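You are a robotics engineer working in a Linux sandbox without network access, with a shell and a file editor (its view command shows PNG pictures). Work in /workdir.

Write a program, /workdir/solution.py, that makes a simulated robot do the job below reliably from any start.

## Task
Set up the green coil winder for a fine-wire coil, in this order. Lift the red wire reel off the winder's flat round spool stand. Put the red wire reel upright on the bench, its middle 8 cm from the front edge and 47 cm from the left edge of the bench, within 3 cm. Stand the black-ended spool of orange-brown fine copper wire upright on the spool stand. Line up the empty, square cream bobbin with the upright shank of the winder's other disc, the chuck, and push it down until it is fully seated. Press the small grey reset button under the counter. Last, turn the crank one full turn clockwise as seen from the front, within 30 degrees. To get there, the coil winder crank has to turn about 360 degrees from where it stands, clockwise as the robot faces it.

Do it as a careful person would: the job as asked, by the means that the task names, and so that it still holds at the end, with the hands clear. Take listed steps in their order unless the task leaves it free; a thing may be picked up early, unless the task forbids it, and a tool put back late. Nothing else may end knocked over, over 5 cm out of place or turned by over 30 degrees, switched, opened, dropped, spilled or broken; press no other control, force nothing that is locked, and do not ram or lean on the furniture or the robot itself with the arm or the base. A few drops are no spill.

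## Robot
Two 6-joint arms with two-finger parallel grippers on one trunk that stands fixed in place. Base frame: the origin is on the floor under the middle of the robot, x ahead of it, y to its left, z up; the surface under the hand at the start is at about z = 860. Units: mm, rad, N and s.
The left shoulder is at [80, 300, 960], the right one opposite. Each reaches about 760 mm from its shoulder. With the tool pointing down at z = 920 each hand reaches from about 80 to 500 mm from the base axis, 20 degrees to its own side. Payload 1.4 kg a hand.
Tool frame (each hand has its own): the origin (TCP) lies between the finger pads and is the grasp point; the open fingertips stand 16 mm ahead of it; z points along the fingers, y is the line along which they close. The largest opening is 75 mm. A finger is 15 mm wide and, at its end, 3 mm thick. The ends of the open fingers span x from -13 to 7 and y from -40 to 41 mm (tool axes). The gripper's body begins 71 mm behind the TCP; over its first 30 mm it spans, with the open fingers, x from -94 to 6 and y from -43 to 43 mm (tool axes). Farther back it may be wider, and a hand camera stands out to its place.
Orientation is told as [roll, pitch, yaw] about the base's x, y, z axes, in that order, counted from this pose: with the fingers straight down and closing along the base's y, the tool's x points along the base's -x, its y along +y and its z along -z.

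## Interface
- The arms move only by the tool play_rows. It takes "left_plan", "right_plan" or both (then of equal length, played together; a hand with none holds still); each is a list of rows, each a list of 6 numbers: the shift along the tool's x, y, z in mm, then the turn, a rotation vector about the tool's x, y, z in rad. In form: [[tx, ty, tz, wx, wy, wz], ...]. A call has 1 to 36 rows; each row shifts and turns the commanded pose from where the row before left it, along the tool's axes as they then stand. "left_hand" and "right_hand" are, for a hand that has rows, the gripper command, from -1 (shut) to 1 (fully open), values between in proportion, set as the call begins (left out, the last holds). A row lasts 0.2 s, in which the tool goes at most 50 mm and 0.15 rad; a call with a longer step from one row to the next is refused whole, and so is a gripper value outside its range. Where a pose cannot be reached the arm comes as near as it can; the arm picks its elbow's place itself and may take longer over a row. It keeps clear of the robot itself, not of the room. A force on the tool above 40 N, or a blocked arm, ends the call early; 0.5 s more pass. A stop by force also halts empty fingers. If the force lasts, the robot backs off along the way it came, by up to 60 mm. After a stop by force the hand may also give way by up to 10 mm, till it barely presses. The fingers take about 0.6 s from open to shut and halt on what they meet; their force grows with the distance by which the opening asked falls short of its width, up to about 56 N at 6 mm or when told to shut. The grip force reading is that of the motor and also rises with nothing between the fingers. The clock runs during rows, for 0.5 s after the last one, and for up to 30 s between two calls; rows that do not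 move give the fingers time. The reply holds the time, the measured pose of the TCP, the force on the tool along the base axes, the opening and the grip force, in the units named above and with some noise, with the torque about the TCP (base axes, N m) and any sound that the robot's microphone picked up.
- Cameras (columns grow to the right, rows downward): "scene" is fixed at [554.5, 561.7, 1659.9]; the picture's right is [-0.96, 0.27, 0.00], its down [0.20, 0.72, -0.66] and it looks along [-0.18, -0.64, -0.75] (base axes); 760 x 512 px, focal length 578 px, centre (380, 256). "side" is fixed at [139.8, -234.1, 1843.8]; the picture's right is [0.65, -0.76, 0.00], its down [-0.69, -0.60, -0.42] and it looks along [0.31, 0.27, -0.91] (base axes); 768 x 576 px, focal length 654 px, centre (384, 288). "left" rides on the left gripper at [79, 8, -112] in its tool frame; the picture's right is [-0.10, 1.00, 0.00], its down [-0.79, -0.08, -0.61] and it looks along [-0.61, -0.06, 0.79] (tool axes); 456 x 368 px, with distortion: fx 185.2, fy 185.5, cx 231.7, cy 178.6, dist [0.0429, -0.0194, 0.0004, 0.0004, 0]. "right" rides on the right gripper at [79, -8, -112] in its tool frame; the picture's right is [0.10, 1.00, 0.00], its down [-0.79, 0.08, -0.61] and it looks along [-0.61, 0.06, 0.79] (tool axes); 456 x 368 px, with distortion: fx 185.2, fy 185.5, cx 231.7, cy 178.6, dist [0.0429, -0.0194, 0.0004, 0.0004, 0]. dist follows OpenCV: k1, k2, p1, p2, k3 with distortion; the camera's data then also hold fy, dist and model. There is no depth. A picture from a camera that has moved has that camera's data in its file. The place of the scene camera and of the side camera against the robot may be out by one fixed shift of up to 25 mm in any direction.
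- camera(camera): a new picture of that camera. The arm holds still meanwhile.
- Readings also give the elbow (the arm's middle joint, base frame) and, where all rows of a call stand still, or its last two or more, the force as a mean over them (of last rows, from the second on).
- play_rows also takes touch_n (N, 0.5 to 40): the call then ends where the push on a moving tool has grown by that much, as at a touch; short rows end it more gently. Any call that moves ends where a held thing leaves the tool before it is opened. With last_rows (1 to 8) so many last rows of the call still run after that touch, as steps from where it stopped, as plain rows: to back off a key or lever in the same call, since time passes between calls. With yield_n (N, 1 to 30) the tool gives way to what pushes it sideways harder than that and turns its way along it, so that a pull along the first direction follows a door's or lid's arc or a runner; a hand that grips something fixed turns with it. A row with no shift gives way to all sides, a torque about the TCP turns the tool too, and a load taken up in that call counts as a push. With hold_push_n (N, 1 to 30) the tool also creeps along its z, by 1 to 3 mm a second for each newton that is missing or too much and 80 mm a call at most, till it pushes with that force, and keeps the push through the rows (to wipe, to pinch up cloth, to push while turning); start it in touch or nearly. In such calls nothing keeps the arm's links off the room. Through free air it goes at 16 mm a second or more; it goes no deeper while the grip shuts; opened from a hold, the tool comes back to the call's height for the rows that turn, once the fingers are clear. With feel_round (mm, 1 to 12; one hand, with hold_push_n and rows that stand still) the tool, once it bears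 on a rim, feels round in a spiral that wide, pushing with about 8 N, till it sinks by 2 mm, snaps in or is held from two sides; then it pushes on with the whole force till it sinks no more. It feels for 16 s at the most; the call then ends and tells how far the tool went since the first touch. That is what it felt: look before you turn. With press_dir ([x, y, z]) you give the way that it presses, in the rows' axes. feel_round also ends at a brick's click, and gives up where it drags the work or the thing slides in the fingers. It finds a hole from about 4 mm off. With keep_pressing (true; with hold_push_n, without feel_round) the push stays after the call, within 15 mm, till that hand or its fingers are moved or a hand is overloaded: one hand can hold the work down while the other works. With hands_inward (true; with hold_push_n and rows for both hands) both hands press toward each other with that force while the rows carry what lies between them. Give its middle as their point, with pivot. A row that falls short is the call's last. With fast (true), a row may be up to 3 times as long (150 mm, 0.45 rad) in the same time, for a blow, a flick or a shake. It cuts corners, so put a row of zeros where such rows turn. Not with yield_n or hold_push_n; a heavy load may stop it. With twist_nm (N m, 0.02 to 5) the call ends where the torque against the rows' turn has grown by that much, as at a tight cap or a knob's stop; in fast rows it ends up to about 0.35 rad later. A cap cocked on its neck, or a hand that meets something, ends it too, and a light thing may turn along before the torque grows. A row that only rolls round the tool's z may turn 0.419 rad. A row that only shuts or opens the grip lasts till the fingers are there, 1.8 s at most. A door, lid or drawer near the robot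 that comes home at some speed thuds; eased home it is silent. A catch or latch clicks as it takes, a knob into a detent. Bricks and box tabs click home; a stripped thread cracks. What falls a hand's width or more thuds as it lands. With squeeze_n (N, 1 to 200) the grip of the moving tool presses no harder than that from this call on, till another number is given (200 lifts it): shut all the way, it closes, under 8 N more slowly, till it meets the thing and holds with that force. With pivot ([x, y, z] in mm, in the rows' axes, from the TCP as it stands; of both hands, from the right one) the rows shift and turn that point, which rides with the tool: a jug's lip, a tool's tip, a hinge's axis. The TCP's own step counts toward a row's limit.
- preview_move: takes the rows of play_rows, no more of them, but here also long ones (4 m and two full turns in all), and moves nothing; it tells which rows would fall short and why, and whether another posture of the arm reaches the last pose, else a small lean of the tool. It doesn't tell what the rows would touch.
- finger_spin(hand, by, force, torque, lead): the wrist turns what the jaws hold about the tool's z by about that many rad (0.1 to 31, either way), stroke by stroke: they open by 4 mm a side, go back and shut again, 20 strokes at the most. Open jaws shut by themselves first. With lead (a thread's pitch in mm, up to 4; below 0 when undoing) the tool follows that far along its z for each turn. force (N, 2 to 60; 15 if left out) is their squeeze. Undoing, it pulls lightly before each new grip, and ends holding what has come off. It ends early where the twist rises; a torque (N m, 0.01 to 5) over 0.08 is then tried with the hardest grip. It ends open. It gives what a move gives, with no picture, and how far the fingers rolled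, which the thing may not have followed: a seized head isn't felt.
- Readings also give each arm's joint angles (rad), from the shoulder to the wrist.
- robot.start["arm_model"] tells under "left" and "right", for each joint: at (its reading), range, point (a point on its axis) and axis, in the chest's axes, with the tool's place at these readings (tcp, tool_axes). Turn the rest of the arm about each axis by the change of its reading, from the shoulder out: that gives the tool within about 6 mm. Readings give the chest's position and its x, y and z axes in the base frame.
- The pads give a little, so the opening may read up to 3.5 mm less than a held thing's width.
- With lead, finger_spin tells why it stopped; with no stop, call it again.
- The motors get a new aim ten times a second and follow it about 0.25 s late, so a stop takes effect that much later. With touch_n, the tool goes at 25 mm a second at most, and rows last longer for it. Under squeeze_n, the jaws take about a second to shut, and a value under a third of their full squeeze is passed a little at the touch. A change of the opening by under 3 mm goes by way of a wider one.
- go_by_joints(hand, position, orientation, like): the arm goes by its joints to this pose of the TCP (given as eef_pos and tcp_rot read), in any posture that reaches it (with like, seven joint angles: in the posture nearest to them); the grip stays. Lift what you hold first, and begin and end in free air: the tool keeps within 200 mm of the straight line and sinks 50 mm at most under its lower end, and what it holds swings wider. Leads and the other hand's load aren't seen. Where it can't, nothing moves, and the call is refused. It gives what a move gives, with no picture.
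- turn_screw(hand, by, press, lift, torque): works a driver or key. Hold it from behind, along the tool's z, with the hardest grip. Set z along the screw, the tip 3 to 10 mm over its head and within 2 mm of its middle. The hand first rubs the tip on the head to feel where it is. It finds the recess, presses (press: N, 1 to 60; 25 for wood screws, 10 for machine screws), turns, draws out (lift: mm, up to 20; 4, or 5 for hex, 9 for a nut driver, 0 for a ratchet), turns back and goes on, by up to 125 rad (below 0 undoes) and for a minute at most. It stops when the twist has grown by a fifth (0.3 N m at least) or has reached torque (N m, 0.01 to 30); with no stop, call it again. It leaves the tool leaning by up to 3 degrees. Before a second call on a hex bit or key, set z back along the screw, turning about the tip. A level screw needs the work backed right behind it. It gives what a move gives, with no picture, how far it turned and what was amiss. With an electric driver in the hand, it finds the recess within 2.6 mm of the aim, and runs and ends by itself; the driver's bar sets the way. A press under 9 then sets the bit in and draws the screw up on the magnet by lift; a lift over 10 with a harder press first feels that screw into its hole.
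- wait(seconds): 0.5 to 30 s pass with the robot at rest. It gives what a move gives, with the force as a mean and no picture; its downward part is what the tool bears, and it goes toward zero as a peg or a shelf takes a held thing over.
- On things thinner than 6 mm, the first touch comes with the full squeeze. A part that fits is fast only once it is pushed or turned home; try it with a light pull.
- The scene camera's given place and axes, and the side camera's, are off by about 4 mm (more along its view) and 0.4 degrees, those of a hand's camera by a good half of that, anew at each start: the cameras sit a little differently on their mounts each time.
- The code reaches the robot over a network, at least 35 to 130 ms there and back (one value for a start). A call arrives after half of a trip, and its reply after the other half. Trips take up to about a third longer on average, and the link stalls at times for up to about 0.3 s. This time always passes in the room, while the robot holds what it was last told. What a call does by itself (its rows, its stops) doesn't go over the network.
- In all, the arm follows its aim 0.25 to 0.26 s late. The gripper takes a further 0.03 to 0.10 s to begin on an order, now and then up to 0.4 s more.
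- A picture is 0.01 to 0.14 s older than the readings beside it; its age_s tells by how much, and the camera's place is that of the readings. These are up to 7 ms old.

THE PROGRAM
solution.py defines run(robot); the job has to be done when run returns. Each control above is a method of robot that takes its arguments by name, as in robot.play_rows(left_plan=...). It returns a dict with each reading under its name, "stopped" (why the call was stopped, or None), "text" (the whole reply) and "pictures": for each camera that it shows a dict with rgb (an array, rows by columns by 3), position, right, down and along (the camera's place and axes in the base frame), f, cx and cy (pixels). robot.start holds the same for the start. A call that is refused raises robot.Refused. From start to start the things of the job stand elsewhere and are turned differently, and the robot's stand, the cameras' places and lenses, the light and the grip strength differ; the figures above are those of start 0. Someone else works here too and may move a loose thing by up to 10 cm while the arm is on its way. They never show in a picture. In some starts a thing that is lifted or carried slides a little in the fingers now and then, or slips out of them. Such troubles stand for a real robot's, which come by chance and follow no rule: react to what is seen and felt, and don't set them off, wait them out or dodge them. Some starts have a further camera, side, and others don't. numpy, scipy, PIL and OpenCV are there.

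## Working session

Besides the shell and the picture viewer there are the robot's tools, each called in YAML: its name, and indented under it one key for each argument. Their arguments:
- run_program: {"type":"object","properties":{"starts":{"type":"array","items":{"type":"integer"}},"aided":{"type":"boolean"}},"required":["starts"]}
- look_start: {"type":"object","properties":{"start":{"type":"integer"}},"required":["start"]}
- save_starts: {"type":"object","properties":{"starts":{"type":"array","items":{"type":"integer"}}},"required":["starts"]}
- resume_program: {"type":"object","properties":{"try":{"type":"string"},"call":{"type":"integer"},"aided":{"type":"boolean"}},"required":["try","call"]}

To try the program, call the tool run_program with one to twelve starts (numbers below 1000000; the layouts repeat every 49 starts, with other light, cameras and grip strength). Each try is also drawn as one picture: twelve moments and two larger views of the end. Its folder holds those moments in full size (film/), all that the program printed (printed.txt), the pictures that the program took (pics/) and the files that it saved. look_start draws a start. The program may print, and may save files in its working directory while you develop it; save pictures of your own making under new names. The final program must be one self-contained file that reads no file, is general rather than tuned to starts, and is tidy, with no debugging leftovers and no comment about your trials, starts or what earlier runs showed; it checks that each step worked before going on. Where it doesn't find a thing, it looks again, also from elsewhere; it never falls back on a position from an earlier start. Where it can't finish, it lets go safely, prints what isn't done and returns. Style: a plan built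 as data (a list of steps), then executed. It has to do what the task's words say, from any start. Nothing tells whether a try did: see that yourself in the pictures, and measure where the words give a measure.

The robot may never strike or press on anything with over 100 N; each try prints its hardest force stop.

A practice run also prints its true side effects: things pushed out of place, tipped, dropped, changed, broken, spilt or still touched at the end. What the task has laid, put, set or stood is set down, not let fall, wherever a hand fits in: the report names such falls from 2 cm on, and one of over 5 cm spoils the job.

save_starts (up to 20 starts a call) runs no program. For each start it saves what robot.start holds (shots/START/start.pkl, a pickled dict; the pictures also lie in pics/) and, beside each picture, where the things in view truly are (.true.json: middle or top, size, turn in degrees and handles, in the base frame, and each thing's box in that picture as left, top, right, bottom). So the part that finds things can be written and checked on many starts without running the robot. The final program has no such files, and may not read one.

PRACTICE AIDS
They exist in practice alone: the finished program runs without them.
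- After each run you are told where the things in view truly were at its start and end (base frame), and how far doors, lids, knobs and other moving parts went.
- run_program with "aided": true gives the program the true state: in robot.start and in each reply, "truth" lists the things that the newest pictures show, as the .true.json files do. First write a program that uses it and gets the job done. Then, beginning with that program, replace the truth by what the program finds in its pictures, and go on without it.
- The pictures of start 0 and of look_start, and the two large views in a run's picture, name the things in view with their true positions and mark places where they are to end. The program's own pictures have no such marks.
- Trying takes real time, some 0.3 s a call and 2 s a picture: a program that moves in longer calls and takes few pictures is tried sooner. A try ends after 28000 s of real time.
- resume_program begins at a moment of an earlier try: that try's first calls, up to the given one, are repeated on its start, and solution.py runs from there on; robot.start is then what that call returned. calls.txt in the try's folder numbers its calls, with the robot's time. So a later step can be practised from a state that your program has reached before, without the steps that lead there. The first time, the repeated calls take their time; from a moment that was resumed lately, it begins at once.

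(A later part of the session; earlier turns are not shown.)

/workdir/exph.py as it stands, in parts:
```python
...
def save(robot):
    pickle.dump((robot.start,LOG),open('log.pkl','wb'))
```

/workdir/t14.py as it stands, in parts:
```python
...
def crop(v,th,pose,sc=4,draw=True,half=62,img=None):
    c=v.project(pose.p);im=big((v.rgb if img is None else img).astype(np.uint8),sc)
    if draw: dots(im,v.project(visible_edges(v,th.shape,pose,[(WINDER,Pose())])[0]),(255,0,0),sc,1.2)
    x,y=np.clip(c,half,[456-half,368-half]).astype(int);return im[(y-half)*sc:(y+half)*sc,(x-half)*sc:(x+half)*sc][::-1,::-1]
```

```bash
cd /workdir && cat src/h_hands.py src/i_plan.py
```

```text
# ---------------------------------------------------------------- looking and handling

class Cell:
    """The robot at the bench: what it knows of the things, and how it handles them."""

    SURE, LIKELY = 0.5, 0.2
    LOOKOUTS = [(-230, 150, 170), (-230, -80, 170), (-90, 170, 190), (-130, -260, 190), (-40, -60, 260)]

    def __init__(self, robot):
        self.robot = robot
        self.arms = [Arm(robot, hand) for hand in ("left", "right")]
        self.room = Room(self.arms)
        self.level = np.mean([arm.reading.p[2] for arm in self.arms]) - 25
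        self.fixed, self.goals = {}, {}
        self.blanks = {thing: [] for thing in THINGS}
        self.fallen, self.slipped = set(), set()
        self.crank_end = None

    # ---- moving about

    def home(self, arm):
        side = np.sign(arm.link.foot[1])
        return arm.base @ aimed(arm.link.foot + (210, 40 * side, 100), -30 * side, 45)

    def at_home(self, arm):
        return apart(arm.pose, self.home(arm)) < 40

    def go_home(self, but=None):
        """Take the hands out of the way, empty."""
        for arm in self.arms:
            if arm is not but and arm.held:
                self.set_aside(arm.held)
            if arm is not but and not self.at_home(arm):
                arm.follow(self.room.route(arm, self.home(arm)))

    def travel(self, arm, goal):
        """Go to a pose by a clear way; while the arm is unsure of itself, it looks on the way."""
        self.go_home(but=arm)
        path = self.room.route(arm, goal)
        if arm.doubt(goal) > 5 and len(path.p) > 8:
            arm.follow(path[:int(0.65 * len(path.p))])
            self.check_hold(arm) if arm.held else arm.look(self.room.seen())
            path = self.room.route(arm, goal)
        arm.follow(path)

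    def back_off(self, arm):
        """Draw the hand away from where it is, as far as there is reach for it."""
        away = UP * 40 if arm.held else standoff(arm.pose).p - arm.pose.p
        for share in (1.0, 0.5):
            if arm.room(arm.pose.moved(share * away)) > 3:
                return arm.slide(arm.pose.moved(share * away), 6, push=UP * (arm.held.weight if arm.held else 0))

    # ---- finding

    def picture(self, name):
        view = View(self.robot.camera(camera=name)["pictures"][name])
        view.pose = self.fixed.get(name, view.pose)
        return view

    def views(self):
        """Views of the bench: with the hands out of the way, then from further places."""
        self.go_home()
        yield from map(self.picture, self.fixed)
        yield from (view for arm in self.looks() if (view := arm.look(self.room.seen())).aligned)

    def looks(self):
        """Each arm as it stands, then one at each lookout."""
        yield from self.arms
        for point in self.LOOKOUTS:
            heading, tilt = np.array(list(itertools.product((-30, 0, 30), (30, 45, 60, 75)))).T
            poses = aimed(np.array(point, float), heading, tilt)
            try:
                arm, k = self.room.easiest(poses[:, None], tilt / 20 + np.abs(heading) / 30, 75)
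                self.travel(arm, poses[k])
            except Trouble:
                continue
            yield arm

    def evidence(self):
        """A growing list of views, from when the hands have given two."""
        seen = []
        for view in self.views():
            seen.append(view)
            if len(seen) >= len(self.fixed) + 2:
                yield seen

    def prior(self, thing, place):
        """A place counts for more where the thing was noted, and for less where it was sought in vain."""
        noted = thing in self.room.places and apart(place, self.room.places[thing]) < 15
        return self.LIKELY * noted - 0.3 * sum(apart(place, blank) < 25 for blank in self.blanks[thing])

    def is_decided(self, tally):
        """Whether one place has enough votes, and clearly more than any elsewhere."""
        best = max(tally, key=tally.get, default=None)
        rival = max((votes for place, votes in tally.items() if apart(place, best) > 30), default=0)
        return tally.get(best, 0) >= max(self.SURE, rival + 0.35)

    def seek(self, things, views):
        """The likeliest place of each thing. Each view may propose places, and all the views vote on them."""
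        room, seen = self.room, []
        areas = [(STAND[2], (-100, -210), (100, 90)), (0, (room.front - 20, -500), (420, room.left + 20))]
        tallies = {thing: {room.places[thing]: self.LIKELY} if thing in room.places else {} for thing in things}

        def unsure():
            return [(thing, tally) for thing, tally in tallies.items() if not self.is_decided(tally)]

        for view in views:
            seen.append(view)
            for thing, tally in unsure():
                others, slack = [(WINDER, Pose()), *room.seen(thing)], spread((5, 5, 3), (3, 3, 6))

                def votes(place, voters):
                    return sum(max(resemblance(voter, thing, place, slack, others)[0] - 0.2, 0) for voter in voters)

                for place in tally:
                    tally[place] += votes(place, [view])
                proposals = [search(view, thing, *area, thing in self.fallen, others) for area in areas]
                for place in itertools.chain(*proposals):
                    if all(apart(place, known) > 12 or thing.askew(place, known) > 12 for known in tally):
                        tally[place] = self.prior(thing, place) + votes(place, seen)
            if not unsure():
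                break
        return {thing: self.by_label(thing, max(tally, key=tally.get), seen)
                for thing, tally in tallies.items() if max(tally.values(), default=0) > self.LIKELY}

    def by_label(self, thing, place, views):
        """The pose with the labelled end as its top: what has fallen may have turned over."""
        others = [(WINDER, Pose()), *self.room.seen(thing)]
        over = thing in self.fallen and sum(label_vote(view, thing, place, others) for view in views) < 0
        return place @ Pose(R=turn([np.pi * over, 0, 0]))

    def find(self, views=()):
        """Look for the things whose places are not known."""
        missing = [thing for thing in THINGS if thing not in self.room.places and not self.room.holder(thing)]
        if missing:
            self.room.places.update(self.seek(missing, itertools.chain(views, self.views())))
        for thing in missing:
            if thing not in self.room.places:
                raise Trouble(f"the {thing.name} is not to be seen")

    def track(self, view, thing, place, *slacks):
        """The thing's pose near where it is expected; None if the view shows it gone. A wider slack must fit better."""
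        others = [(WINDER, Pose()), *self.room.seen(thing)]
        fits = [locate(view, thing.shape, place, slack, place.p + UP * thing.height / 5, others) for slack in slacks]
        found = fits[np.argmax([f.merit * 0.9 ** k for k, f in enumerate(fits)])]
        if found.support > 0.42 and found.count > 35 and (thing.square or likeness(view, thing, found, others) > 0.25):
            return found.pose
        hidden = len(visible_edges(view, thing.shape, place, others)[0]) < 80
        return place if hidden else None

    def lose(self, thing):
        """Give up the place noted for a thing, and trust it less when it is seen there again."""
        self.blanks[thing].append(self.room.places.pop(thing))
        self.fallen.add(thing)

    def spot(self, arm, thing):
        """Look at a resting thing from the hand; tell whether it is still as it was noted."""
        noted = self.room.places[thing]
        slacks = spread((6, 6, 3), (2, 2, 6)), spread((10, 10, 5), 12)
        place = self.track(arm.look(self.room.seen()), thing, noted, *slacks[:1 + (thing in self.fallen)])
        if place is None:
            self.lose(thing)
            return False
        self.room.places[thing] = place
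        return apart(place, noted) < 12 and thing.askew(place, noted) < 10

    # ---- carrying

    def check_grip(self, arm):
        if arm.held and abs(arm.width - arm.span) > min(8, 0.75 * arm.span):
            thing, arm.held = arm.held, None
            self.fallen.add(thing)
            self.slipped.add(thing)
            raise Trouble(f"the {thing.name} is not between the fingers")

    def check_hold(self, arm):
        """Feel and look for the thing in the hand, and note how it sits."""
        self.check_grip(arm)
        view = arm.look(self.room.seen(arm.held))
        slack = spread((3, 1, 3), (1, 4, 1), arm.pose.R)
        place = self.track(view, arm.held, arm.pose @ arm.grip, slack, 9 * slack)
        if place is None:
            raise Trouble(f"the {arm.held.name} does not show in the fingers")
        arm.grip = arm.pose.inv @ place

    def approach(self, thing, goal):
        """Bring an open hand before the thing, choosing anew whenever the thing is found elsewhere."""
        for _ in range(5):
            self.find()
            try:
                leg = choose_leg(self.room, thing, [goal])
            except Trouble:
                self.lose(thing)
                raise
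            leg.arm.open_to(leg.width)
            self.travel(leg.arm, standoff(leg.grasp(self.room.places[thing])))
            if self.spot(leg.arm, thing):
                return leg
        raise Trouble(f"the {thing.name} is not where it seems to be")

    def pick(self, thing, leg):
        """Grip the thing and lift it; what slides goes back down. A failed grasp is noted, so that the next differs."""
        arm, places = leg.arm, self.room.places
        grasp = leg.grasp(places[thing])
        self.room.misses.append(grasp)
        arm.slide(standoff(grasp, 0.5))
        arm.settle(standoff(grasp, 0.5))
        arm.slide(grasp, 8)
        if not self.spot(arm, thing):
            raise Trouble(f"the {thing.name} moved as the hand came")
        arm.settle(leg.grasp(places[thing]))
        arm.shut(60)
        gripped, place, expected = arm.pose, places.pop(thing), flat_to_pads(leg.grip.pose)
        along_pads = (gripped.inv(place.p) - leg.grip.pose.p) * [1, 0, 1]
        arm.held, arm.span, arm.grip = thing, leg.grip.span, expected.moved(along_pads)
        self.check_grip(arm)
        self.room.misses.pop()
        lifted = arm.drawn_in(gripped.moved(UP * Spot(place).rise))
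        arm.bear(UP * thing.weight)
        arm.slide(lifted, 6, gripped)
        self.check_grip(arm)
        arm.weigh(lifted)
        self.check_hold(arm)
        if apart(arm.grip, expected) > 11:
            self.put(thing, choose_leg(self.room, thing, [Spot(place)]))
            raise Trouble(f"the {thing.name} slid in the fingers")

    def put(self, thing, leg):
        """Set the held thing down and let go; if it slides in the fingers on the way, keep it for another plan."""
        arm, goal, planned = leg.arm, leg.goal, leg.arm.grip

        def above(rise):
            return Pose(goal.pose.p + UP * rise, leg.leave) @ leg.grip.pose.inv @ planned @ arm.grip.inv

        self.travel(arm, above(goal.rise))
        for _ in range(4):
            self.check_hold(arm)
            if apart(arm.grip, planned) > 7 or thing.askew(arm.grip, planned) > 6:
                return
            if arm.near(above(goal.rise), 3):
                break
            arm.settle(above(goal.rise))
        if not arm.near(above(goal.rise), 7):
            raise Trouble(f"the {thing.name} does not come over its place")
        arm.lower(above(0), goal.push)
        self.check_hold(arm)
        if not goal.holds(arm.pose @ arm.grip, high=8, lean=11):
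            raise Trouble(f"the {thing.name} does not go down into its place")
        arm.bear(0 * UP)
        self.room.places[thing], arm.held = arm.pose @ arm.grip, None
        self.slipped.discard(thing)
        arm.open_to(arm.span + 15)
        self.back_off(arm)
        self.spot(arm, thing)

    def set_aside(self, thing):
        """Set a held thing down at any free spot of the bench."""
        for _ in range(3):
            if holder := self.room.holder(thing):
                self.check_hold(holder)
                self.put(thing, choose_leg(self.room, thing, rests(self.room, thing)))
        if self.room.holder(thing):
            raise Trouble(f"the {thing.name} cannot be set down")

    def carry(self, thing, aim):
        """Set a thing down at the spot that aim gives, even if it has fallen there, and see that it stands."""
        goal, places = aim(), self.room.places
        self.goals[thing] = goal, aim
        for _ in range(6):
            if holder := self.room.holder(thing):
                self.check_hold(holder)
            else:
                leg = self.approach(thing, goal)
                if goal.holds(places[thing]) and thing not in self.slipped:
                    return
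                self.pick(thing, leg)
            self.put(thing, choose_leg(self.room, thing, [goal]))
            if thing in places and goal.holds(places[thing]):
                return
        raise Trouble(f"the {thing.name} does not stay in its place")

    # ---- the steps

    def winder_by_hand(self):
        """The winder's pose as a hand sees it from home, turning this way and that."""
        for heading, arm in itertools.product((0, 25, -25), self.arms):
            arm.slide(self.home(arm).moved(0, np.radians(heading) * UP), 20)
            view = arm.view()
            if place := find_winder(view, self.level, 3):
                return Pose(view.pose.p).moved(0, np.cross(place.R[:, 2], UP)) @ Pose(-view.pose.p) @ place
        raise Trouble("the coil winder is not to be seen")

    def take_bearings(self):
        """Raise the hands, find the winder, and from then on reckon all places from it."""
        for arm in self.arms:
            if not self.at_home(arm):
                arm.slide(arm.pose.moved(UP * 100), 20)
                arm.slide(self.home(arm), 30)
        views = {name: self.picture(name) for name in ("scene", "side") if name in self.robot.start["pictures"]}
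        places = {name: place for name, view in views.items() if (place := find_winder(view, self.level, 0.4))}
        self.fixed = {name: place.inv @ views[name].pose for name, place in places.items()}
        place = next(iter(places.values()), None) or self.winder_by_hand()
        for arm in self.arms:
            arm.base = standing(place.p, place.yaw).inv

    def survey(self):
        """Find the bench's front and left edges, and the things."""
        for seen in self.evidence():
            front = bench_edge(seen, 0, np.arange(-110.0, -420, -1), np.arange(-450.0, 150, 6))
            left = front and bench_edge(seen, 1, np.arange(140.0, 520), np.arange(front + 40, 350, 6))
            if left:
                self.room.front, self.room.left = front, left
                return self.find(seen)
        raise Trouble("an edge of the bench is not to be seen")

    def put_on_bench(self, thing, from_front, from_left):
        point = self.room.front + from_front, self.room.left - from_left, 0
        self.carry(thing, lambda: Spot(thing.on(point), within=18))

    def put_on_stand(self, thing):
        self.carry(thing, lambda: Spot(thing.on(STAND), within=12))

    def chuck_turn(self):
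        """How the chuck's square nest is turned; as last seen if it is covered by now."""
        for seen in self.evidence():
            others = [(WINDER, Pose()), *self.room.seen(CHUCK_BARS)]
            angle = turned_to(seen, CHUCK_BARS, chuck_at, np.arange(-42, 45, 7.0), 90, others)
            if angle is not None:
                self.room.chuck = angle
                break
        if self.room.chuck is None:
            raise Trouble("the chuck's nest is not to be seen")
        return self.room.chuck

    def seat_on_chuck(self, thing):
        self.carry(thing, lambda: Spot(thing.on(CHUCK, self.chuck_turn()), within=10, push=6))

    def press_reset(self):
        """Press the button with the shut fingertips till it clicks, and then a little more."""
        heading, tilt = np.array(list(itertools.product((-20, -10, 0, 10, 20), (52, 58, 64)))).T
        ways = aimed(BUTTON + [[-70, 0, 4], [-30, 0, 4], [-14, 0, 4]], heading[:, None], tilt[:, None])
        arm, k = self.room.easiest(ways, (heading / 15) ** 2 + ((tilt - 58) / 10) ** 2, 0, [HOUSING])
        far, close, pressed = ways[k]
        arm.open_to(0, squeeze_n=20)
        self.travel(arm, far)
        arm.look()
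        arm.slide(close, 6)
        arm.look()
        arm.settle(close, 2)
        before = arm.clicks
        arm.slide(pressed, 4)
        for force in (3.5, 6.0, 9.0, 11.0):
            clicked = arm.clicks > before
            arm.slide(pressed, start=pressed, push=np.array([force, 0, 0]))
            if clicked and force > 5:
                break
        arm.slide(far, 8, push=0 * UP)
        if not clicked:
            raise Trouble("the reset button did not click")

    def see_crank(self, arm, span):
        """Look for the crank within so many degrees of where it was noted; tell whether it shows."""
        room = self.room
        angles = room.crank + np.arange(-span, span, 10)
        angle = turned_to([arm.look(room.seen())], CRANK, crank_at, angles, 360, room.seen())
        room.crank = room.crank if angle is None else angle
        return angle is not None

    def face_crank(self, arm):
        """Bring the hand before the crank's handle, and see for sure where that stands."""
        for share in (1.0, 0.6, 1.4, 1.0):
            noted = self.room.crank
            self.travel(arm, standoff(on_handle(noted, 0), share))
            if self.see_crank(arm, 180) and abs(self.room.crank - noted) < 10:
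                return
        raise Trouble("the crank is not to be seen")

    def stroke(self, arm, end):
        """Pinch the handle, roll the hand along with it, and let go."""
        room, girth = self.room, 2 * CRANK.parts[0].radius
        angles, banks = choose_stroke(room, arm, end)
        ready = on_handle(angles[0], banks[0])
        if apart(arm.pose, ready) > 15:
            self.travel(arm, standoff(ready, 0.6))
            arm.look(room.seen())
            arm.slide(ready, 6)
        else:
            arm.slide(ready, 20)
        self.see_crank(arm, 10)
        arm.settle(on_handle(room.crank, banks[0]), 3)
        arm.shut(40)
        if abs(arm.width - girth) > 5:
            raise Trouble("the fingers missed the crank's handle")
        try:
            arm.follow(on_handle(np.linspace(room.crank, angles[-1], len(banks)), banks)[1:])
        finally:
            _, y, z = arm.pose((0, 0, -4)) - CRANK_AXLE
            room.crank += wrapped(np.degrees(np.arctan2(y, -z)) - room.crank, 360)
        if abs(arm.width - girth) > 5:
            raise Trouble("the crank's handle left the fingers")
        arm.open_to(42)

    def turn_crank(self, by):
        """Turn the crank in strokes, as the handle is fixed and would roll out of a still hand."""
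        room, poses = self.room, on_handle(*np.mgrid[0:360:15, -45:46:15].reshape(2, -1))
        arm = min(self.arms, key=lambda arm: np.minimum(room.strain(arm, poses, 42, [CRANK]), 10).sum())
        arm.open_to(42)
        self.face_crank(arm)
        self.crank_end = room.crank + by if self.crank_end is None else self.crank_end
        for _ in range(24):
            if abs(room.crank - self.crank_end) < 8:
                self.back_off(arm)
                self.face_crank(arm)
                if abs(room.crank - self.crank_end) < 12:
                    return
            self.stroke(arm, self.crank_end)
        raise Trouble("the crank does not follow the hand")

    def finish(self):
        """Take the hands clear. What does not show in its place gets a close look, and is brought back if need be."""
        found = self.seek(THINGS, self.views())
        for thing, (goal, aim) in self.goals.items():
            if not (thing in found and is_upright(found[thing]) and apart(found[thing], goal.pose) < 20):
                self.room.places[thing] = found.get(thing) or aim().pose
                self.carry(thing, aim)
        self.go_home()

    # ---- after trouble

    def recover(self):
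        """Free the hands from whatever went wrong. One that still has its thing keeps it; an empty one goes home."""
        for arm in self.arms:
            with contextlib.suppress(Trouble):
                self.check_grip(arm)
            if not self.at_home(arm):
                with contextlib.suppress(Trouble):
                    if not arm.held:
                        arm.bear(0 * UP)
                        arm.open_to(arm.width + 20)
                    self.back_off(arm)
                    if not arm.held:
                        arm.follow(self.room.route(arm, self.home(arm)))


# ---------------------------------------------------------------- the plan

@dataclass
class Step:
    """A part of the job. Its action checks its own work, and may be begun anew after any trouble."""

    what: str
    action: Callable
    arguments: tuple = ()
    tries: int = 10


PLAN = [
    Step("find the coil winder", Cell.take_bearings, tries=3),
    Step("find the edges of the bench and the things", Cell.survey, tries=3),
    Step("put the red wire reel on the bench", Cell.put_on_bench, (REEL, 80, 470)),
    Step("stand the fine wire spool on the spool stand", Cell.put_on_stand, (SPOOL,)),
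    Step("seat the bobbin on the chuck", Cell.seat_on_chuck, (BOBBIN,)),
    Step("press the reset button", Cell.press_reset, tries=4),
    Step("turn the crank one full turn clockwise", Cell.turn_crank, (360,)),
    Step("take the hands clear and see that all still holds", Cell.finish, tries=3),
]
GIVE_UP = Step("let go and take the hands clear", Cell.go_home, tries=3)


def carry_out(cell, step):
    for _ in range(step.tries):
        try:
            step.action(cell, *step.arguments)
            return True
        except Trouble as trouble:
            print(f"Trouble: {trouble}.")
            cell.recover()
    return False


def run(robot):
    cell = Cell(robot)
    for index, step in enumerate(PLAN):
        if not carry_out(cell, step):
            carry_out(cell, GIVE_UP)
            print("Not done: " + "; ".join(left.what for left in PLAN[index:]) + ".")
            return
    print("The winder is set up.")
```

```bash
cd /workdir && cat src/g_room.py
```

```text
# ---------------------------------------------------------------- keeping clear

ANYWHERE = Shape(Block((-300, -900, 0), (900, 900, 52)), Block((-81, -190, 0), (81, 70, 175)))
BENCH_BRIM = Shape(Block((0, -900, -45), (3, 900, 1)))
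OTHER_HAND = Shape(Block((-140, -62, -280), (100, 62, 16)))


def hand_balls(width):
    """Balls (x, y, z, radius) that cover the gripper and its camera, in the tool's frame."""
    body = [(x, y, -86, 20) for x in (-76, -44, -12) for y in (-26, 0, 26)]
    body += [(-44, 0, z, 36) for z in (-125, -165, -205, -245)] + [(-102, 0, -172, 38)]
    body += [(x, 0, -124, 9) for x in (10, 35, 60)] + [(86, y, -124, 15) for y in (-8, 8)]
    slices = ((13, -8, 5, 2), (5, -15, 5, 3), (-4, -21, 6, 4), (-14, -27, 8, 4),
              (-26, -36, 13, 3), (-40, -42, 19, 3), (-58, -42, 24, 2))
    fingers = [(x, side * thick / 2, z, thick / 2) for z, top, thick, count in slices for side in (-1, 1)
               for x in np.linspace(7 - thick / 2, top + thick / 2, count)]
    sides = np.r_[np.zeros(len(body)), np.sign(np.array(fingers)[:, 1])]
    return np.r_[body, fingers] + np.multiply.outer(width, np.outer(sides, [0, 0.5, 0, 0]))


def thing_balls(thing, pose):
    angles = np.arange(12) * np.pi / 6 + np.pi / 4
    rim = np.c_[np.cos(angles), np.sin(angles)]
    rim *= (thing.width / 2 - 3) / (np.abs(rim).max(1, keepdims=True) if thing.square else 1)
    points = [(x, y, z) for x, y in np.r_[rim, [(0, 0)]] for z in (3 - thing.height / 2, thing.height / 2 - 3)]
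    return np.c_[pose(points), np.full(len(points), 3)]


class Room:
    """What stands where, in the winder's frame."""

    def __init__(self, arms):
        self.arms, self.places = arms, {}
        self.front = self.left = self.chuck = None
        self.crank, self.misses = 0.0, []

    def holder(self, thing):
        return next((arm for arm in self.arms if arm.held is thing), None)

    def things(self):
        """The pose of each thing that is known to stand somewhere or to be in a hand."""
        return {**self.places, **{arm.held: arm.pose @ arm.grip for arm in self.arms if arm.held}}

    def seen(self, *but):
        """The shapes, beside the winder, that may hide something in a picture."""
        shapes = [(thing.shape, place) for thing, place in self.things().items() if thing not in but]
        if self.front is not None:
            shapes.append((BENCH_BRIM, Pose((self.front, 0, 0))))
        if self.chuck is not None and CHUCK_BARS not in but:
            shapes.append((CHUCK_BARS, chuck_at(self.chuck)))
        return shapes

    def solids(self, arm, but=()):
        """What an arm must keep clear of. While a thing is missing, that is wherever it may stand."""
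        front = -300 if self.front is None else self.front
        bench = Shape(Block((front, -900, -900), (900, 900, 0)), Block((-900, -900, -900), (900, 900, -45)),
                      Block((front, -900, 0), (900, -350, 65)), Block((260, -900, 0), (900, 900, 90)))
        solids = [(bench, Pose()), (HOUSING, Pose()), (CRANK, crank_at(self.crank))]
        solids += [(ANYWHERE, Pose())] * (len(self.things()) < len(THINGS))
        solids = [solid for solid in solids if solid[0] not in but]
        solids += [(thing.shape, place) for thing, place in self.places.items() if thing not in but]
        return solids + [(OTHER_HAND, other.pose) for other in self.arms if other is not arm and other not in but]

    def gaps(self, balls, poses, solids):
        """For each pose, how far each ball is from the nearest solid."""
        centres = poses(balls[..., :3])
        flat = centres.reshape(-1, 3)
        gaps = np.min([shape.distance(place.inv(flat)) for shape, place in solids], axis=0)
        return gaps.reshape(centres.shape[:-1]) - balls[..., 3]

    def strain(self, arm, poses, width, but=()):
        """How awkward the poses are: 0 with room to spare, more near one that has failed, infinite if impossible."""
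        room = arm.room(poses)
        cost, reached = np.full(room.shape, np.inf), room > 2
        balls = hand_balls(np.broadcast_to(width, room.shape)[reached])
        gaps = self.gaps(balls, poses[reached], self.solids(arm, (*but, *self.arms)))
        at_tips = balls[..., 2] > 0
        tight = np.where(at_tips, (7 - gaps) / 2, (14 - gaps) / 6).max(-1)
        cost[reached] = np.where(gaps.min(-1) > 2.5, np.maximum(tight, 0) ** 2, np.inf)
        cost += (np.maximum(30 - room, 0) / 12) ** 2 + (np.maximum(12 - room, 0) / 3) ** 2
        for miss in self.misses:
            cost += 10 * np.exp(-((poses.gap(miss) / [5, 5, 5, 0.25, 0.25, 0.25]) ** 2).sum(-1))
        return cost

    def easiest(self, ways, dislike, width, but=()):
        """Of several ways, each an array of poses, the easiest one and the arm for it."""
        costs = np.array([self.strain(arm, ways, width, but).max(1) + dislike for arm in self.arms])
        if not np.isfinite(costs.min()):
            raise Trouble("no hand can get there")
        arm, way = np.unravel_index(costs.argmin(), costs.shape)
        return self.arms[arm], way

    def route(self, arm, goal):
        """A smooth path, a pose a row, that stays in reach and clear of all things, with any load over the bench."""
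        balls, solids = hand_balls(max(arm.width, 40)), self.solids(arm)
        if arm.held:
            balls = np.r_[balls, thing_balls(arm.held, arm.grip)]
        first, move = arm.pose, arm.pose.gap(goal)

        def curves(bends, count):
            t = np.linspace(0, 1, count)[:, None]
            basis = np.hstack([4 * t * (1 - t) ** 3, 6 * t ** 2 * (1 - t) ** 2, 4 * t ** 3 * (1 - t)])
            return first.nudged(t * move + basis @ bends)

        def judge(bends, count=24):
            paths = curves(bends, count)
            room, clear = arm.room(paths), self.gaps(balls, paths, solids).min(-1)
            short = np.maximum(25 - clear, 0) ** 2 + 0.5 * np.maximum(20 - room, 0) ** 2
            short += 30 * np.maximum(8 - clear, 0) ** 2 + 30 * np.maximum(4 - room, 0) ** 2
            if arm.held:
                short += np.maximum(self.front + 55 - (paths @ arm.grip).p[..., 0], 0) ** 2
            steps = length(paths[:, :-1].gap(paths[:, 1:]))
            cost = (steps * (1 + 0.02 * (short[:, 1:] + short[:, :-1]))).sum(1)
            return cost, clear.min(1) > min(6, clear[0, 0] - 1, clear[0, -1] - 1), room.min(1) > min(0, room[0, 0] - 1)

        dice, scale = np.random.default_rng(0), np.array([60, 60, 60, 0, 0.05 if arm.held else 0.25, 0.25])
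        bends = np.array([np.outer([1, 1, 1], [x, 0, z, 0, 0, 0]) for x in (0, -80, -160) for z in range(0, 250, 40)])
        for size in (1, 1, 0.7, 0.7, 0.5, 0.3, 0.2, 0.1):
            best = bends[np.argsort(judge(bends)[0])[:4]]
            bends = np.r_[best, (best + size * scale * dice.normal(size=(9, 4, 3, 6))).reshape(-1, 3, 6)]
        _, clear, reached = judge(best[:1], 60)
        if not (clear[0] and reached[0]):
            self.misses.append(goal)
            raise Trouble(f"the {arm.hand} hand has no clear way")
        path = curves(best[0], 400)
        gone = np.r_[0, np.cumsum(length(path[:-1].gap(path[1:])))]
        t = np.linspace(0, 1, int(gone[-1] / 22) + 3)[1:]
        return path[np.minimum(np.searchsorted(gone, gone[-1] * (t + t * t * (3 - 2 * t)) / 2), 399)]


def on_handle(angle, bank):
    """Tool poses that pinch the crank's handle, with the hand rolled about the axle by a bank."""
    hand = aimed((crank_at(angle) @ Pose(CRANK_HANDLE)).p, 0, 65, bank)
    return hand.moved(4 * hand.R[..., 2])


def choose_stroke(room, arm, end):
    """The longest easy stroke toward an angle of the crank: its angles, and the hand's bank for each."""
    bank, span = np.array([(bank, span) for bank in range(-45, 31, 15) for span in range(15, 46 - bank, 15)]).T
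    span = np.clip(end - room.crank, -span, span)
    gone = span[:, None] * np.linspace(0, 1, 19)
    angles, banks = room.crank + gone, (np.sign(span) * bank)[:, None] + gone
    costs = room.strain(arm, on_handle(angles, banks), 42, [CRANK]).max(1)
    costs += np.abs(banks).max(1) / 30 - np.abs(span) / 8
    if not np.isfinite(costs.min()):
        raise Trouble(f"the {arm.hand} hand cannot turn the crank from there")
    return angles[costs.argmin()], banks[costs.argmin()]


@dataclass(eq=False)
class Spot:
    """A pose for a thing to rest in, how near to it the thing must end, and how hard it is pushed down."""

    pose: Pose
    within: float = 15.0
    push: float = 1.0

    @property
    def rise(self):
        """How far above the spot the thing comes and goes."""
        return 40.0 if np.linalg.norm(self.pose.p[:2] - CHUCK[:2]) < 35 else 32.0

    def holds(self, place, high=5, lean=7):
        """Whether a thing at this pose is in the spot, and so many mm and degrees at most from sitting flat."""
        miss, alike = place.p - self.pose.p, dot(place.R[:, 2], self.pose.R[:, 2])
        return np.linalg.norm(miss[:2]) < self.within and abs(miss[2]) < high and alike > np.cos(np.radians(lean))


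@dataclass(eq=False)
class Grip:
    """A thing's pose in the fingers, its width between them, and the dislike for that; or arrays of these."""

    pose: Pose
    span: np.ndarray
    dislike: np.ndarray

    def __getitem__(self, index):
        return Grip(self.pose[index], self.span[index], self.dislike[index])


@dataclass
class Leg:
    """One way to carry a thing: the arm, its grip, how wide it opens, and how the thing is turned at either end."""

    cost: float
    arm: Arm
    grip: Grip
    width: float
    take: np.ndarray
    leave: np.ndarray
    goal: Spot

    def grasp(self, place):
        return Pose(place.p, self.take) @ self.grip.pose.inv


def standoff(grasp, share=1.0):
    return grasp.moved(share * (15 * UP - 60 * grasp.R[..., 2]))


def is_upright(pose):
    return bool(pose.R[2, 2] > 0.7)


def usual_grips(thing, toppled):
    """Grips across the top flange; for a bobbin hard to get at, by its wall or flange's edge; more if toppled."""
    top, tilts = thing.height / 2 - thing.depth, np.r_[30:60:5, 60:70:2.5, 70:91:5]
    grips = [(0, 0, top + high, tilt, 0, thing.width, (high / 5) ** 2) for high in (0, 4, 8, 12) for tilt in tilts]
    if thing.square:
        grips += [(-7.3, side, 30.5, tilt, 0, 16, 14) for side in (-17, 17) for tilt in tilts if 45 <= tilt <= 70]
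        for side, angle in itertools.product((-1, 1), np.radians(range(-45, 46, 15))):
            out = 19 + 13 * (np.cos(angle) + abs(np.sin(angle)))
            grips.append((-out * np.sin(angle), -side * out * np.cos(angle), 23.5, np.degrees(angle), 78 * side, 3, 30))
    if toppled:
        grips += [(0, 0, top + 8, tilt, 0, thing.width, 1) for tilt in (-60, -45, -30, 0, 15, 100)]
        grips += [(0, 0, -top - 8, tilt, 180, thing.width, 1) for tilt in (-60, -45, -30, 30, 45, 60, 75, 90)]
        grips += [(-8 * np.sin(angle), -8 * np.cos(angle), 0, np.degrees(angle), 90, thing.height, 3)
                  for angle in np.radians([0, 45])]
    x, y, z, tilt, bank, span, dislike = np.array(grips).T
    return Grip(aimed(np.c_[x, y, z], 0, tilt, bank).inv, span, dislike + np.minimum(((tilt - 50) / 25) ** 2, 3))


def flat_to_pads(grip):
    """A thing's pose in the fingers once their tips have turned its nearest face flat against the pads."""
    face, tips = grip.R[:, np.abs(grip.R[1]).argmax()], Pose((0, 0, 12))
    return tips.moved(0, np.cross(face, [0, np.sign(face[1]), 0])) @ tips.inv @ grip


def leaning_grips(arm):
    """A held thing may be set down leaning a little, or a little short, as if it sat differently in the fingers."""
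    roll, pitch, short = np.array(list(itertools.product((-3, 0, 3), (-4, -2, 0, 2, 4), (0, 3.5)))).T
    shifted = Pose(np.outer(short, -UP), turn(np.radians(np.c_[roll, pitch, 0 * roll])))
    return Grip(arm.grip @ shifted, arm.span + 0 * roll, (roll / 2) ** 2 + (pitch / 2) ** 2 + 2 * short)


def best_grasps(room, arm, thing, grips, spot, skews):
    """For each grip, the least strain of a grasp at the spot, with the thing's turn and the fingers' opening for it."""
    spins = np.add.outer(np.arange(0, 360, 90), skews) if thing.square else np.arange(0, 360, 7.5)
    turns, skews = spot.pose.R @ standing((0, 0, 0), spins.ravel()).R, np.resize(skews, spins.size)
    grasps, span = Pose(spot.pose.p, turns) @ grips.pose[:, None].inv, grips.span[:, None] + 0 * skews
    width = np.minimum(span * (np.cos(np.radians(skews)) + np.abs(np.sin(np.radians(skews)))) + 15, 75)
    facing = np.arctan2(*(spot.pose.p - arm.base(arm.link.foot))[1::-1]) / 2
    fingers = grasps.R[..., 2] @ turn(facing * UP)
    cost = (np.arctan2(fingers[..., 1], fingers[..., 0] + 0.2) / 0.65) ** 2 + (skews * thing.width / span / 13) ** 2
    cost[(fingers[..., 0] < -0.3) | (fingers[..., 2] > 0.2)] = np.inf
    for poses, opening, weight in ((grasps, width, 0.3), (grasps, span, 0.3), (standoff(grasps, 0.4), width, 0.5),
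                                   (standoff(grasps), width, 0.5), (grasps.moved(UP * spot.rise), span, 1.0)):
        left = np.isfinite(cost)
        cost[left] += weight * room.strain(arm, poses[left], opening[left], [thing])
    rows, best = np.arange(len(cost)), cost.argmin(1)
    return cost[rows, best], turns[best], width[rows, best]


def rests(room, thing, anyhow=False):
    """Free spots along the bench's front to set a thing down for a new grip: flat, or else turned as it is now."""
    points = [(room.front + 55, y, 0) for y in np.arange(-300, room.left - 45, 30)]
    poses = [thing.on(point, yaw) for point in points for yaw in ((0, -20, 20) if thing.square else (0,))]
    now = Pose(R=room.things()[thing].R)
    if anyhow:
        poses = [now.moved(point + UP * (3 - thing_balls(thing, now)[:, 2].min())) for point in points]
    elif not is_upright(now):
        poses += [thing.on(point, yaw, lying=True) for point in points[::2] for yaw in range(0, 360, 60)]
    solids = room.solids(None, [thing, *room.arms])[1:]
    return [Spot(pose) for pose in poses if room.gaps(thing_balls(thing, Pose()), pose, solids).min() > 15]


def choose_leg(room, thing, goals):
    """The first leg of the easiest way to any of the goals: straight there, or by rests on the bench."""
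    holder, source = room.holder(thing), Spot(room.things()[thing])
    toppled = not is_upright(source.pose)
    usual, present = usual_grips(thing, toppled), holder and leaning_grips(holder)

    @functools.cache
    def grasps(arm, grips, spot):
        skews = np.arange(-24, 25, 8) if spot is source and thing.square else np.zeros(1)
        return best_grasps(room, arm, thing, grips, spot, skews)

    def leg_by(arm, grips, start, end):
        (taking, take, width), (leaving, leave, _) = grasps(arm, grips, start), grasps(arm, grips, end)
        costs = (0 if grips is present else taking) + leaving + grips.dislike * (1.0 if end in goals else 0.4)
        k = costs.argmin()
        return Leg(costs[k] + apart(start.pose, end.pose) / 400, arm, grips[k], width[k], take[k], leave[k], end)

    def easiest(start, end):
        if holder and start is source:
            return leg_by(holder, present, start, end)
        return min((leg_by(arm, usual, start, end) for arm in room.arms), key=lambda leg: leg.cost)

    to_go = dict.fromkeys(goals, 0.0)
    if all(easiest(source, goal).cost > 8.5 for goal in goals):
        spots = rests(room, thing)
        for _ in range(1 + toppled):
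            to_go |= {spot: 8 + min(easiest(spot, end).cost + rest for end, rest in to_go.items()) for spot in spots}
        if holder:
            to_go |= dict.fromkeys(rests(room, thing, anyhow=True), 200.0)
    leg = min((easiest(source, end) for end in to_go), key=lambda leg: leg.cost + to_go[leg.goal])
    if not np.isfinite(leg.cost + to_go[leg.goal]):
        raise Trouble(f"no hand can carry the {thing.name} to its place")
    return leg
```

View /workdir/runs/038_start230/film.png

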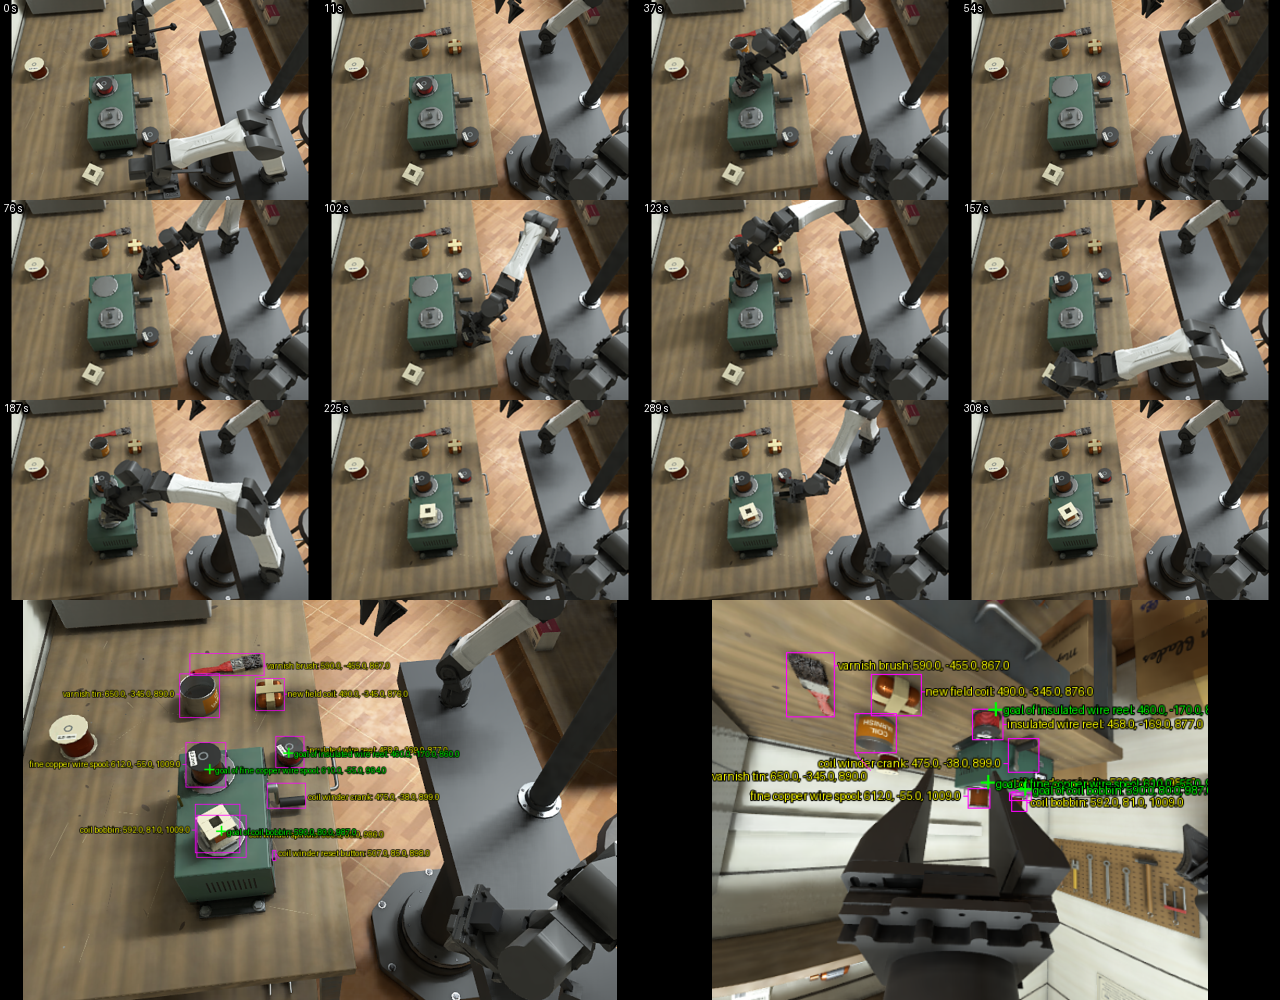

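```bash
cd /workdir && sed -n 1,75p runs/038_start230/calls.txt | cut -c1-220; cat src/f_arm.py
```

```text
1 2.1 s play_rows
2 4.7 s play_rows
3 6.8 s play_rows
4 9.2 s play_rows
5 9.3 s camera
6 9.5 s camera
7 10.7 s camera
8 10.9 s camera
9 11.1 s camera
10 11.6 s camera
11 17.9 s play_rows
12 21.9 s play_rows
13 22.0 s camera
14 25.2 s play_rows
15 25.4 s camera
16 27.6 s play_rows
17 29.4 s play_rows
18 29.6 s camera
19 31.4 s play_rows
20 32.9 s play_rows
21 34.5 s play_rows
22 37.0 s play_rows
23 38.0 s play_rows
24 38.1 s camera
25 43.5 s play_rows
26 44.4 s go_by_joints
27 45.5 s play_rows
28 46.6 s play_rows
29 49.8 s play_rows
30 53.9 s play_rows
31 54.0 s camera
32 57.7 s play_rows
33 62.0 s play_rows
34 62.2 s camera
35 64.2 s play_rows
36 66.0 s play_rows
37 66.2 s camera
38 68.5 s play_rows
39 69.9 s play_rows
40 72.0 s play_rows
41 73.0 s play_rows
42 73.1 s camera
43 76.4 s play_rows
44 76.5 s camera
45 78.3 s play_rows
46 78.5 s camera
47 81.7 s play_rows
48 83.3 s play_rows
49 83.5 s camera
50 85.3 s play_rows
51 86.3 s play_rows
52 89.5 s play_rows
53 89.7 s camera
54 92.0 s play_rows
55 96.5 s play_rows
56 96.6 s camera
57 98.7 s play_rows
58 100.5 s play_rows
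59 100.6 s camera
60 102.4 s play_rows
61 103.9 s play_rows
62 106.4 s play_rows
63 108.8 s play_rows
64 110.2 s play_rows
65 110.4 s camera
66 116.6 s play_rows
67 116.7 s camera
68 118.6 s play_rows
69 119.7 s play_rows
70 120.9 s play_rows
71 121.0 s camera
72 122.9 s play_rows
73 123.0 s camera
74 124.7 s play_rows
75 125.7 s play_rows


def length(move):
    """The size of a shift and turn, as far as it moves the hand's parts."""
    return np.maximum(np.linalg.norm(move[..., :3], axis=-1), 250 * np.linalg.norm(move[..., 3:], axis=-1))


class Arm:
    """An arm with its hand and camera, moved by the pose that its fingers truly have."""

    FRICTION = np.radians([0.18, 0.14, 0.52, 0.44, 0.3, 0.26])
    FRICTION_PER_LOAD = np.radians([0, 0.063, 0, 0, 0, 0])
    STIFFNESS = np.array([80, 80, 80, 40, 10, 10]) * 1000.0

    def __init__(self, robot, hand):
        self.robot, self.hand = robot, hand
        self.link = Linkage(robot.start, hand)
        self.take(robot.start)
        self.rest()
        self.calibration = Calibration(self.link, self.reading)
        self.mount = self.reading.inv @ View(robot.start["pictures"][hand]).pose
        self.base, self.fingers, self.finger_fits = Pose(), Pose(), []
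        self.held = self.grip = self.span = None
        self.clicks = 0

    def take(self, reply):
        turned = Rotation.from_euler("xyz", reply[f"{self.hand}_tcp_rot"]).as_matrix()
        self.reading = Pose(reply[f"{self.hand}_eef_pos"], turned @ DOWN)
        self.width = reply[f"{self.hand}_width"]

    def rest(self):
        """Note that the arm is commanded to just where it is."""
        self.command, self.lead, self.trim, self.push = self.reading, np.zeros(6), np.zeros(6), np.zeros(3)

    @property
    def pose(self):
        return self.base @ self.reading.nudged(self.calibration.gap(self.reading)) @ self.fingers

    def reading_for(self, pose):
        wanted = reading = self.base.inv @ pose @ self.fingers.inv
        for _ in range(2):
            reading = wanted.nudged(-self.calibration.gap(reading))
        return reading

    def room(self, pose):
        wanted = self.base.inv @ pose @ self.fingers.inv
        return self.link.room(wanted.nudged(-self.calibration.gap(wanted)))

    def drawn_in(self, pose):
        """The pose, a little nearer to the shoulder if it lies at the end of the arm's reach."""
        return pose.moved(np.clip(5 - self.room(pose), 0, 15) * unit(self.base(self.link.foot) - pose.p))

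    def doubt(self, pose):
        """How far the fingers may be from a pose that they are sent to (mm)."""
        return np.sqrt(np.trace(self.calibration.doubt(self.reading_for(pose))[:3, :3]))

    def play(self, commands, steps, **options):
        """Send the arm through these commanded poses, by at most so many mm a row to each."""
        rows, last = [], self.command
        for command, step in zip(commands, steps):
            move = last.gap(command)
            count = int(length(move) / min(step, 36)) + 1
            for _ in range(count):
                rows.append((move.reshape(2, 3) @ last.R / count).ravel().tolist())
                last = last.nudged(move / count)
        for first in range(0, len(rows), 36):
            try:
                reply = self.robot.play_rows(**{f"{self.hand}_plan": rows[first:first + 36]}, **options)
            except self.robot.Refused as refusal:
                raise Trouble(f"a move of the {self.hand} arm was refused: {refusal}")
            self.take(reply)
            self.clicks += str(reply.get("heard")).count("click")
            for row in rows[first:first + 36]:
                self.command = self.command @ Pose(row[:3], turn(row[3:]))
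            if reply["stopped"] or "out of reach" in reply["text"]:
                self.regain()
                raise Trouble(f"the {self.hand} arm was stopped: {reply['stopped'] or 'out of reach'}")

    def regain(self):
        """Rows count from the commanded pose, which a stop leaves unknown: command one close by anew."""
        self.rest()
        angles = Rotation.from_matrix(self.reading.R @ DOWN).as_euler("xyz").tolist()
        for back in (3, 10, 25):
            pose = self.reading.moved(back * unit(self.link.foot - self.reading.p))
            with contextlib.suppress(self.robot.Refused):
                self.take(self.robot.go_by_joints(hand=self.hand, position=pose.p.tolist(), orientation=angles))
                self.command = pose
                return

    def command_for(self, reading):
        """A command that leads the soft joints by their friction and the push, and never stretches the arm fully."""
        jacobian = self.link.state(reading)[1]
        command = reading.nudged(self.trim + jacobian @ (self.lead + self.push @ jacobian[:3] / self.STIFFNESS))
        return command.moved(max(3 - self.link.posture(command)[3], 0) * unit(self.link.foot - command.p))

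    def follow(self, path, push=None):
        """Move along an array of poses, while the hand's push (N) changes to the one given."""
        aims = self.reading_for(path)
        if self.link.room(aims).min() < min(self.link.room(self.reading), 0) - 2:
            raise Trouble(f"the {self.hand} arm does not reach that far")
        aims = Pose(np.r_[[self.reading.p], aims.p], np.r_[[self.reading.R], aims.R])
        angles, _, torques = self.link.state(aims)
        frictions = self.FRICTION + self.FRICTION_PER_LOAD * np.abs(torques)
        steps = length(aims[:-1].gap(aims[1:]))
        pushes = np.linspace(self.push, self.push if push is None else push, len(angles))
        commands = []
        for k in range(1, len(angles)):
            self.lead = np.clip(self.lead + 6 * (angles[k] - angles[k - 1]), -frictions[k], frictions[k])
            self.push, self.trim = pushes[k], self.trim * np.exp(-steps[k - 1] / 100)
            commands.append(self.command_for(aims[k]))
        self.play(commands + commands[-1:], [*(1.2 * steps + 4), 4])

    def slide(self, goal, step=10, start=None, push=None):
        """Move in a straight line, by so many mm a row."""
        start = start or self.pose
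        move = start.gap(goal)
        count = int(length(move) / step) + 1
        self.follow(start.nudged(np.linspace(0, 1, count + 1)[1:, None] * move), push)

    def bear(self, push):
        """Change the hand's push without moving it."""
        self.slide(self.pose, push=push)

    def near(self, goal, within):
        miss = self.pose.gap(goal)
        return max(np.linalg.norm(miss[:3]), 90 * np.linalg.norm(miss[3:])) < within

    def settle(self, goal, within=2.5):
        """In free air, take out what is left of the way to a pose."""
        for share in (0.0, 0.6, 0.6):
            if not self.near(goal, within):
                self.trim = self.trim + share * self.pose.gap(goal)
                self.slide(goal, 4)

    def weigh(self, goal):
        """Take the sag below a pose for load, and bear it."""
        rise = self.link.state(self.reading)[1][2]
        load = (goal.p - self.pose.p)[2] / (rise ** 2 / self.STIFFNESS).sum()
        self.slide(goal, start=goal, push=self.push + UP * load)

    def lower(self, goal, push):
        """Go down to a pose and push there. What catches on a rim is eased in by a little circling."""
        self.slide(goal, 4)
        if (self.pose.p - goal.p)[2] > 5:
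            angle = np.linspace(0, 4 * np.pi, 25)[:, None]
            size = np.minimum(np.minimum(angle, angle[::-1]), 1)
            circle = np.hstack([np.cos(angle), np.sin(angle), 0 * angle])
            self.follow(goal.moved(5 * size * circle, 0.07 * size * np.sin(1.5 * angle) * UP))
        self.slide(goal, start=goal, push=-UP * push)

    def open_to(self, width, **options):
        self.play([self.command], [1], **{f"{self.hand}_hand": 2 * min(width, 75) / 75 - 1}, **options)

    def shut(self, force):
        """Shut the fingers. What turns between them as they close may seem to leave them, so they try twice."""
        try:
            self.open_to(0, squeeze_n=force)
        except Trouble:
            self.open_to(0, squeeze_n=force)

    def view(self):
        """A view from the hand's camera. The first ones also tell how the fingers stand before it."""
        view = View(self.robot.camera(camera=self.hand)["pictures"][self.hand])
        self.reading, view.pose = view.pose @ self.mount.inv, self.mount
        if self.width > 73.5 and len(self.finger_fits) < 5:
            self.finger_fits.append(locate(view, OPEN_FINGERS, Pose(), spread(2.5, 0.2), self.mount.p))
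            best = sorted(self.finger_fits, key=lambda f: -f.support)[:3]
            self.fingers = Pose(np.median([f.pose.p for f in best], axis=0))
        view.hide_gripper(self.fingers, self.width)
        view.pose = self.pose @ self.fingers.inv @ self.mount
        return view

    def look(self, others=()):
        """A view from which the arm learns where it is, if the winder shows in it."""
        view = self.view()
        if self.held:
            others = [*others, (self.held.shape, self.pose @ self.grip)]
        outer = np.kron(np.eye(2), self.base.R)
        slack = outer @ self.calibration.doubt(self.reading) @ outer.T * 2 + spread(1, 0.2)
        tool = self.pose @ self.fingers.inv
        found = locate(view, WINDER, Pose(), slack, tool.p, others)
        view.aligned = found.support > 0.3 and found.count > 50
        if view.aligned:
            pull = (found.information + np.linalg.inv(slack)) @ tool.gap(found.pose.inv @ tool)
            blunt = outer.T @ np.linalg.inv(5 * np.eye(6) + found.information @ spread(0.3, 0.05))
            self.calibration.learn(self.reading, blunt @ found.information @ outer, blunt @ pull)
            view.pose = self.pose @ self.fingers.inv @ self.mount
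        return view
```

```bash
cd /workdir && cat > ends.py <<'E'
import sys,glob
from PIL import Image,ImageDraw
run=sys.argv[1]
ds=sorted(glob.glob(f'runs/{run}_start*'),key=lambda d:int(d.split('start')[1]))
W,H=456,384
M=Image.new('RGB',(W*4,H*((len(ds)+3)//4)))
for i,d in enumerate(ds):
    f=sorted(glob.glob(d+'/film/*.png'))
    if not f: continue
    im=Image.open(f[-1]).convert('RGB')
    w,h=im.size
    im=im.crop((0,0,int(h*W/H),h)).resize((W,H),Image.LANCZOS)
    ImageDraw.Draw(im).text((4,4),d.split('start')[1],fill=(255,255,0))
    M.paste(im,(W*(i%4),H*(i//4)))
M.save(f'v/ends_{run}.png'); print(M.size,w,h)
E
python ends.py 038; for d in runs/038_start*; do echo $d; cut -c1-150 $d/printed.txt; done
```

```text
(1824, 1152) 640 400
runs/038_start229
The winder is set up.
runs/038_start230
Trouble: the right arm was stopped: stopped in row 10 (right hand): the held thing left the tool; the commanded pose is now the measured one.
The winder is set up.
runs/038_start231
The winder is set up.
runs/038_start232
The winder is set up.
runs/038_start233
Trouble: the right arm was stopped: stopped in row 10 (right hand): the held thing left the tool; the commanded pose is now the measured one.
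The winder is set up.
runs/038_start234
The winder is set up.
runs/038_start235
Trouble: the bobbin moved as the hand came.
The winder is set up.
runs/038_start236
The winder is set up.
runs/038_start237
The winder is set up.
runs/038_start238
The winder is set up.
runs/038_start239
The winder is set up.
runs/038_start240
The winder is set up.
```

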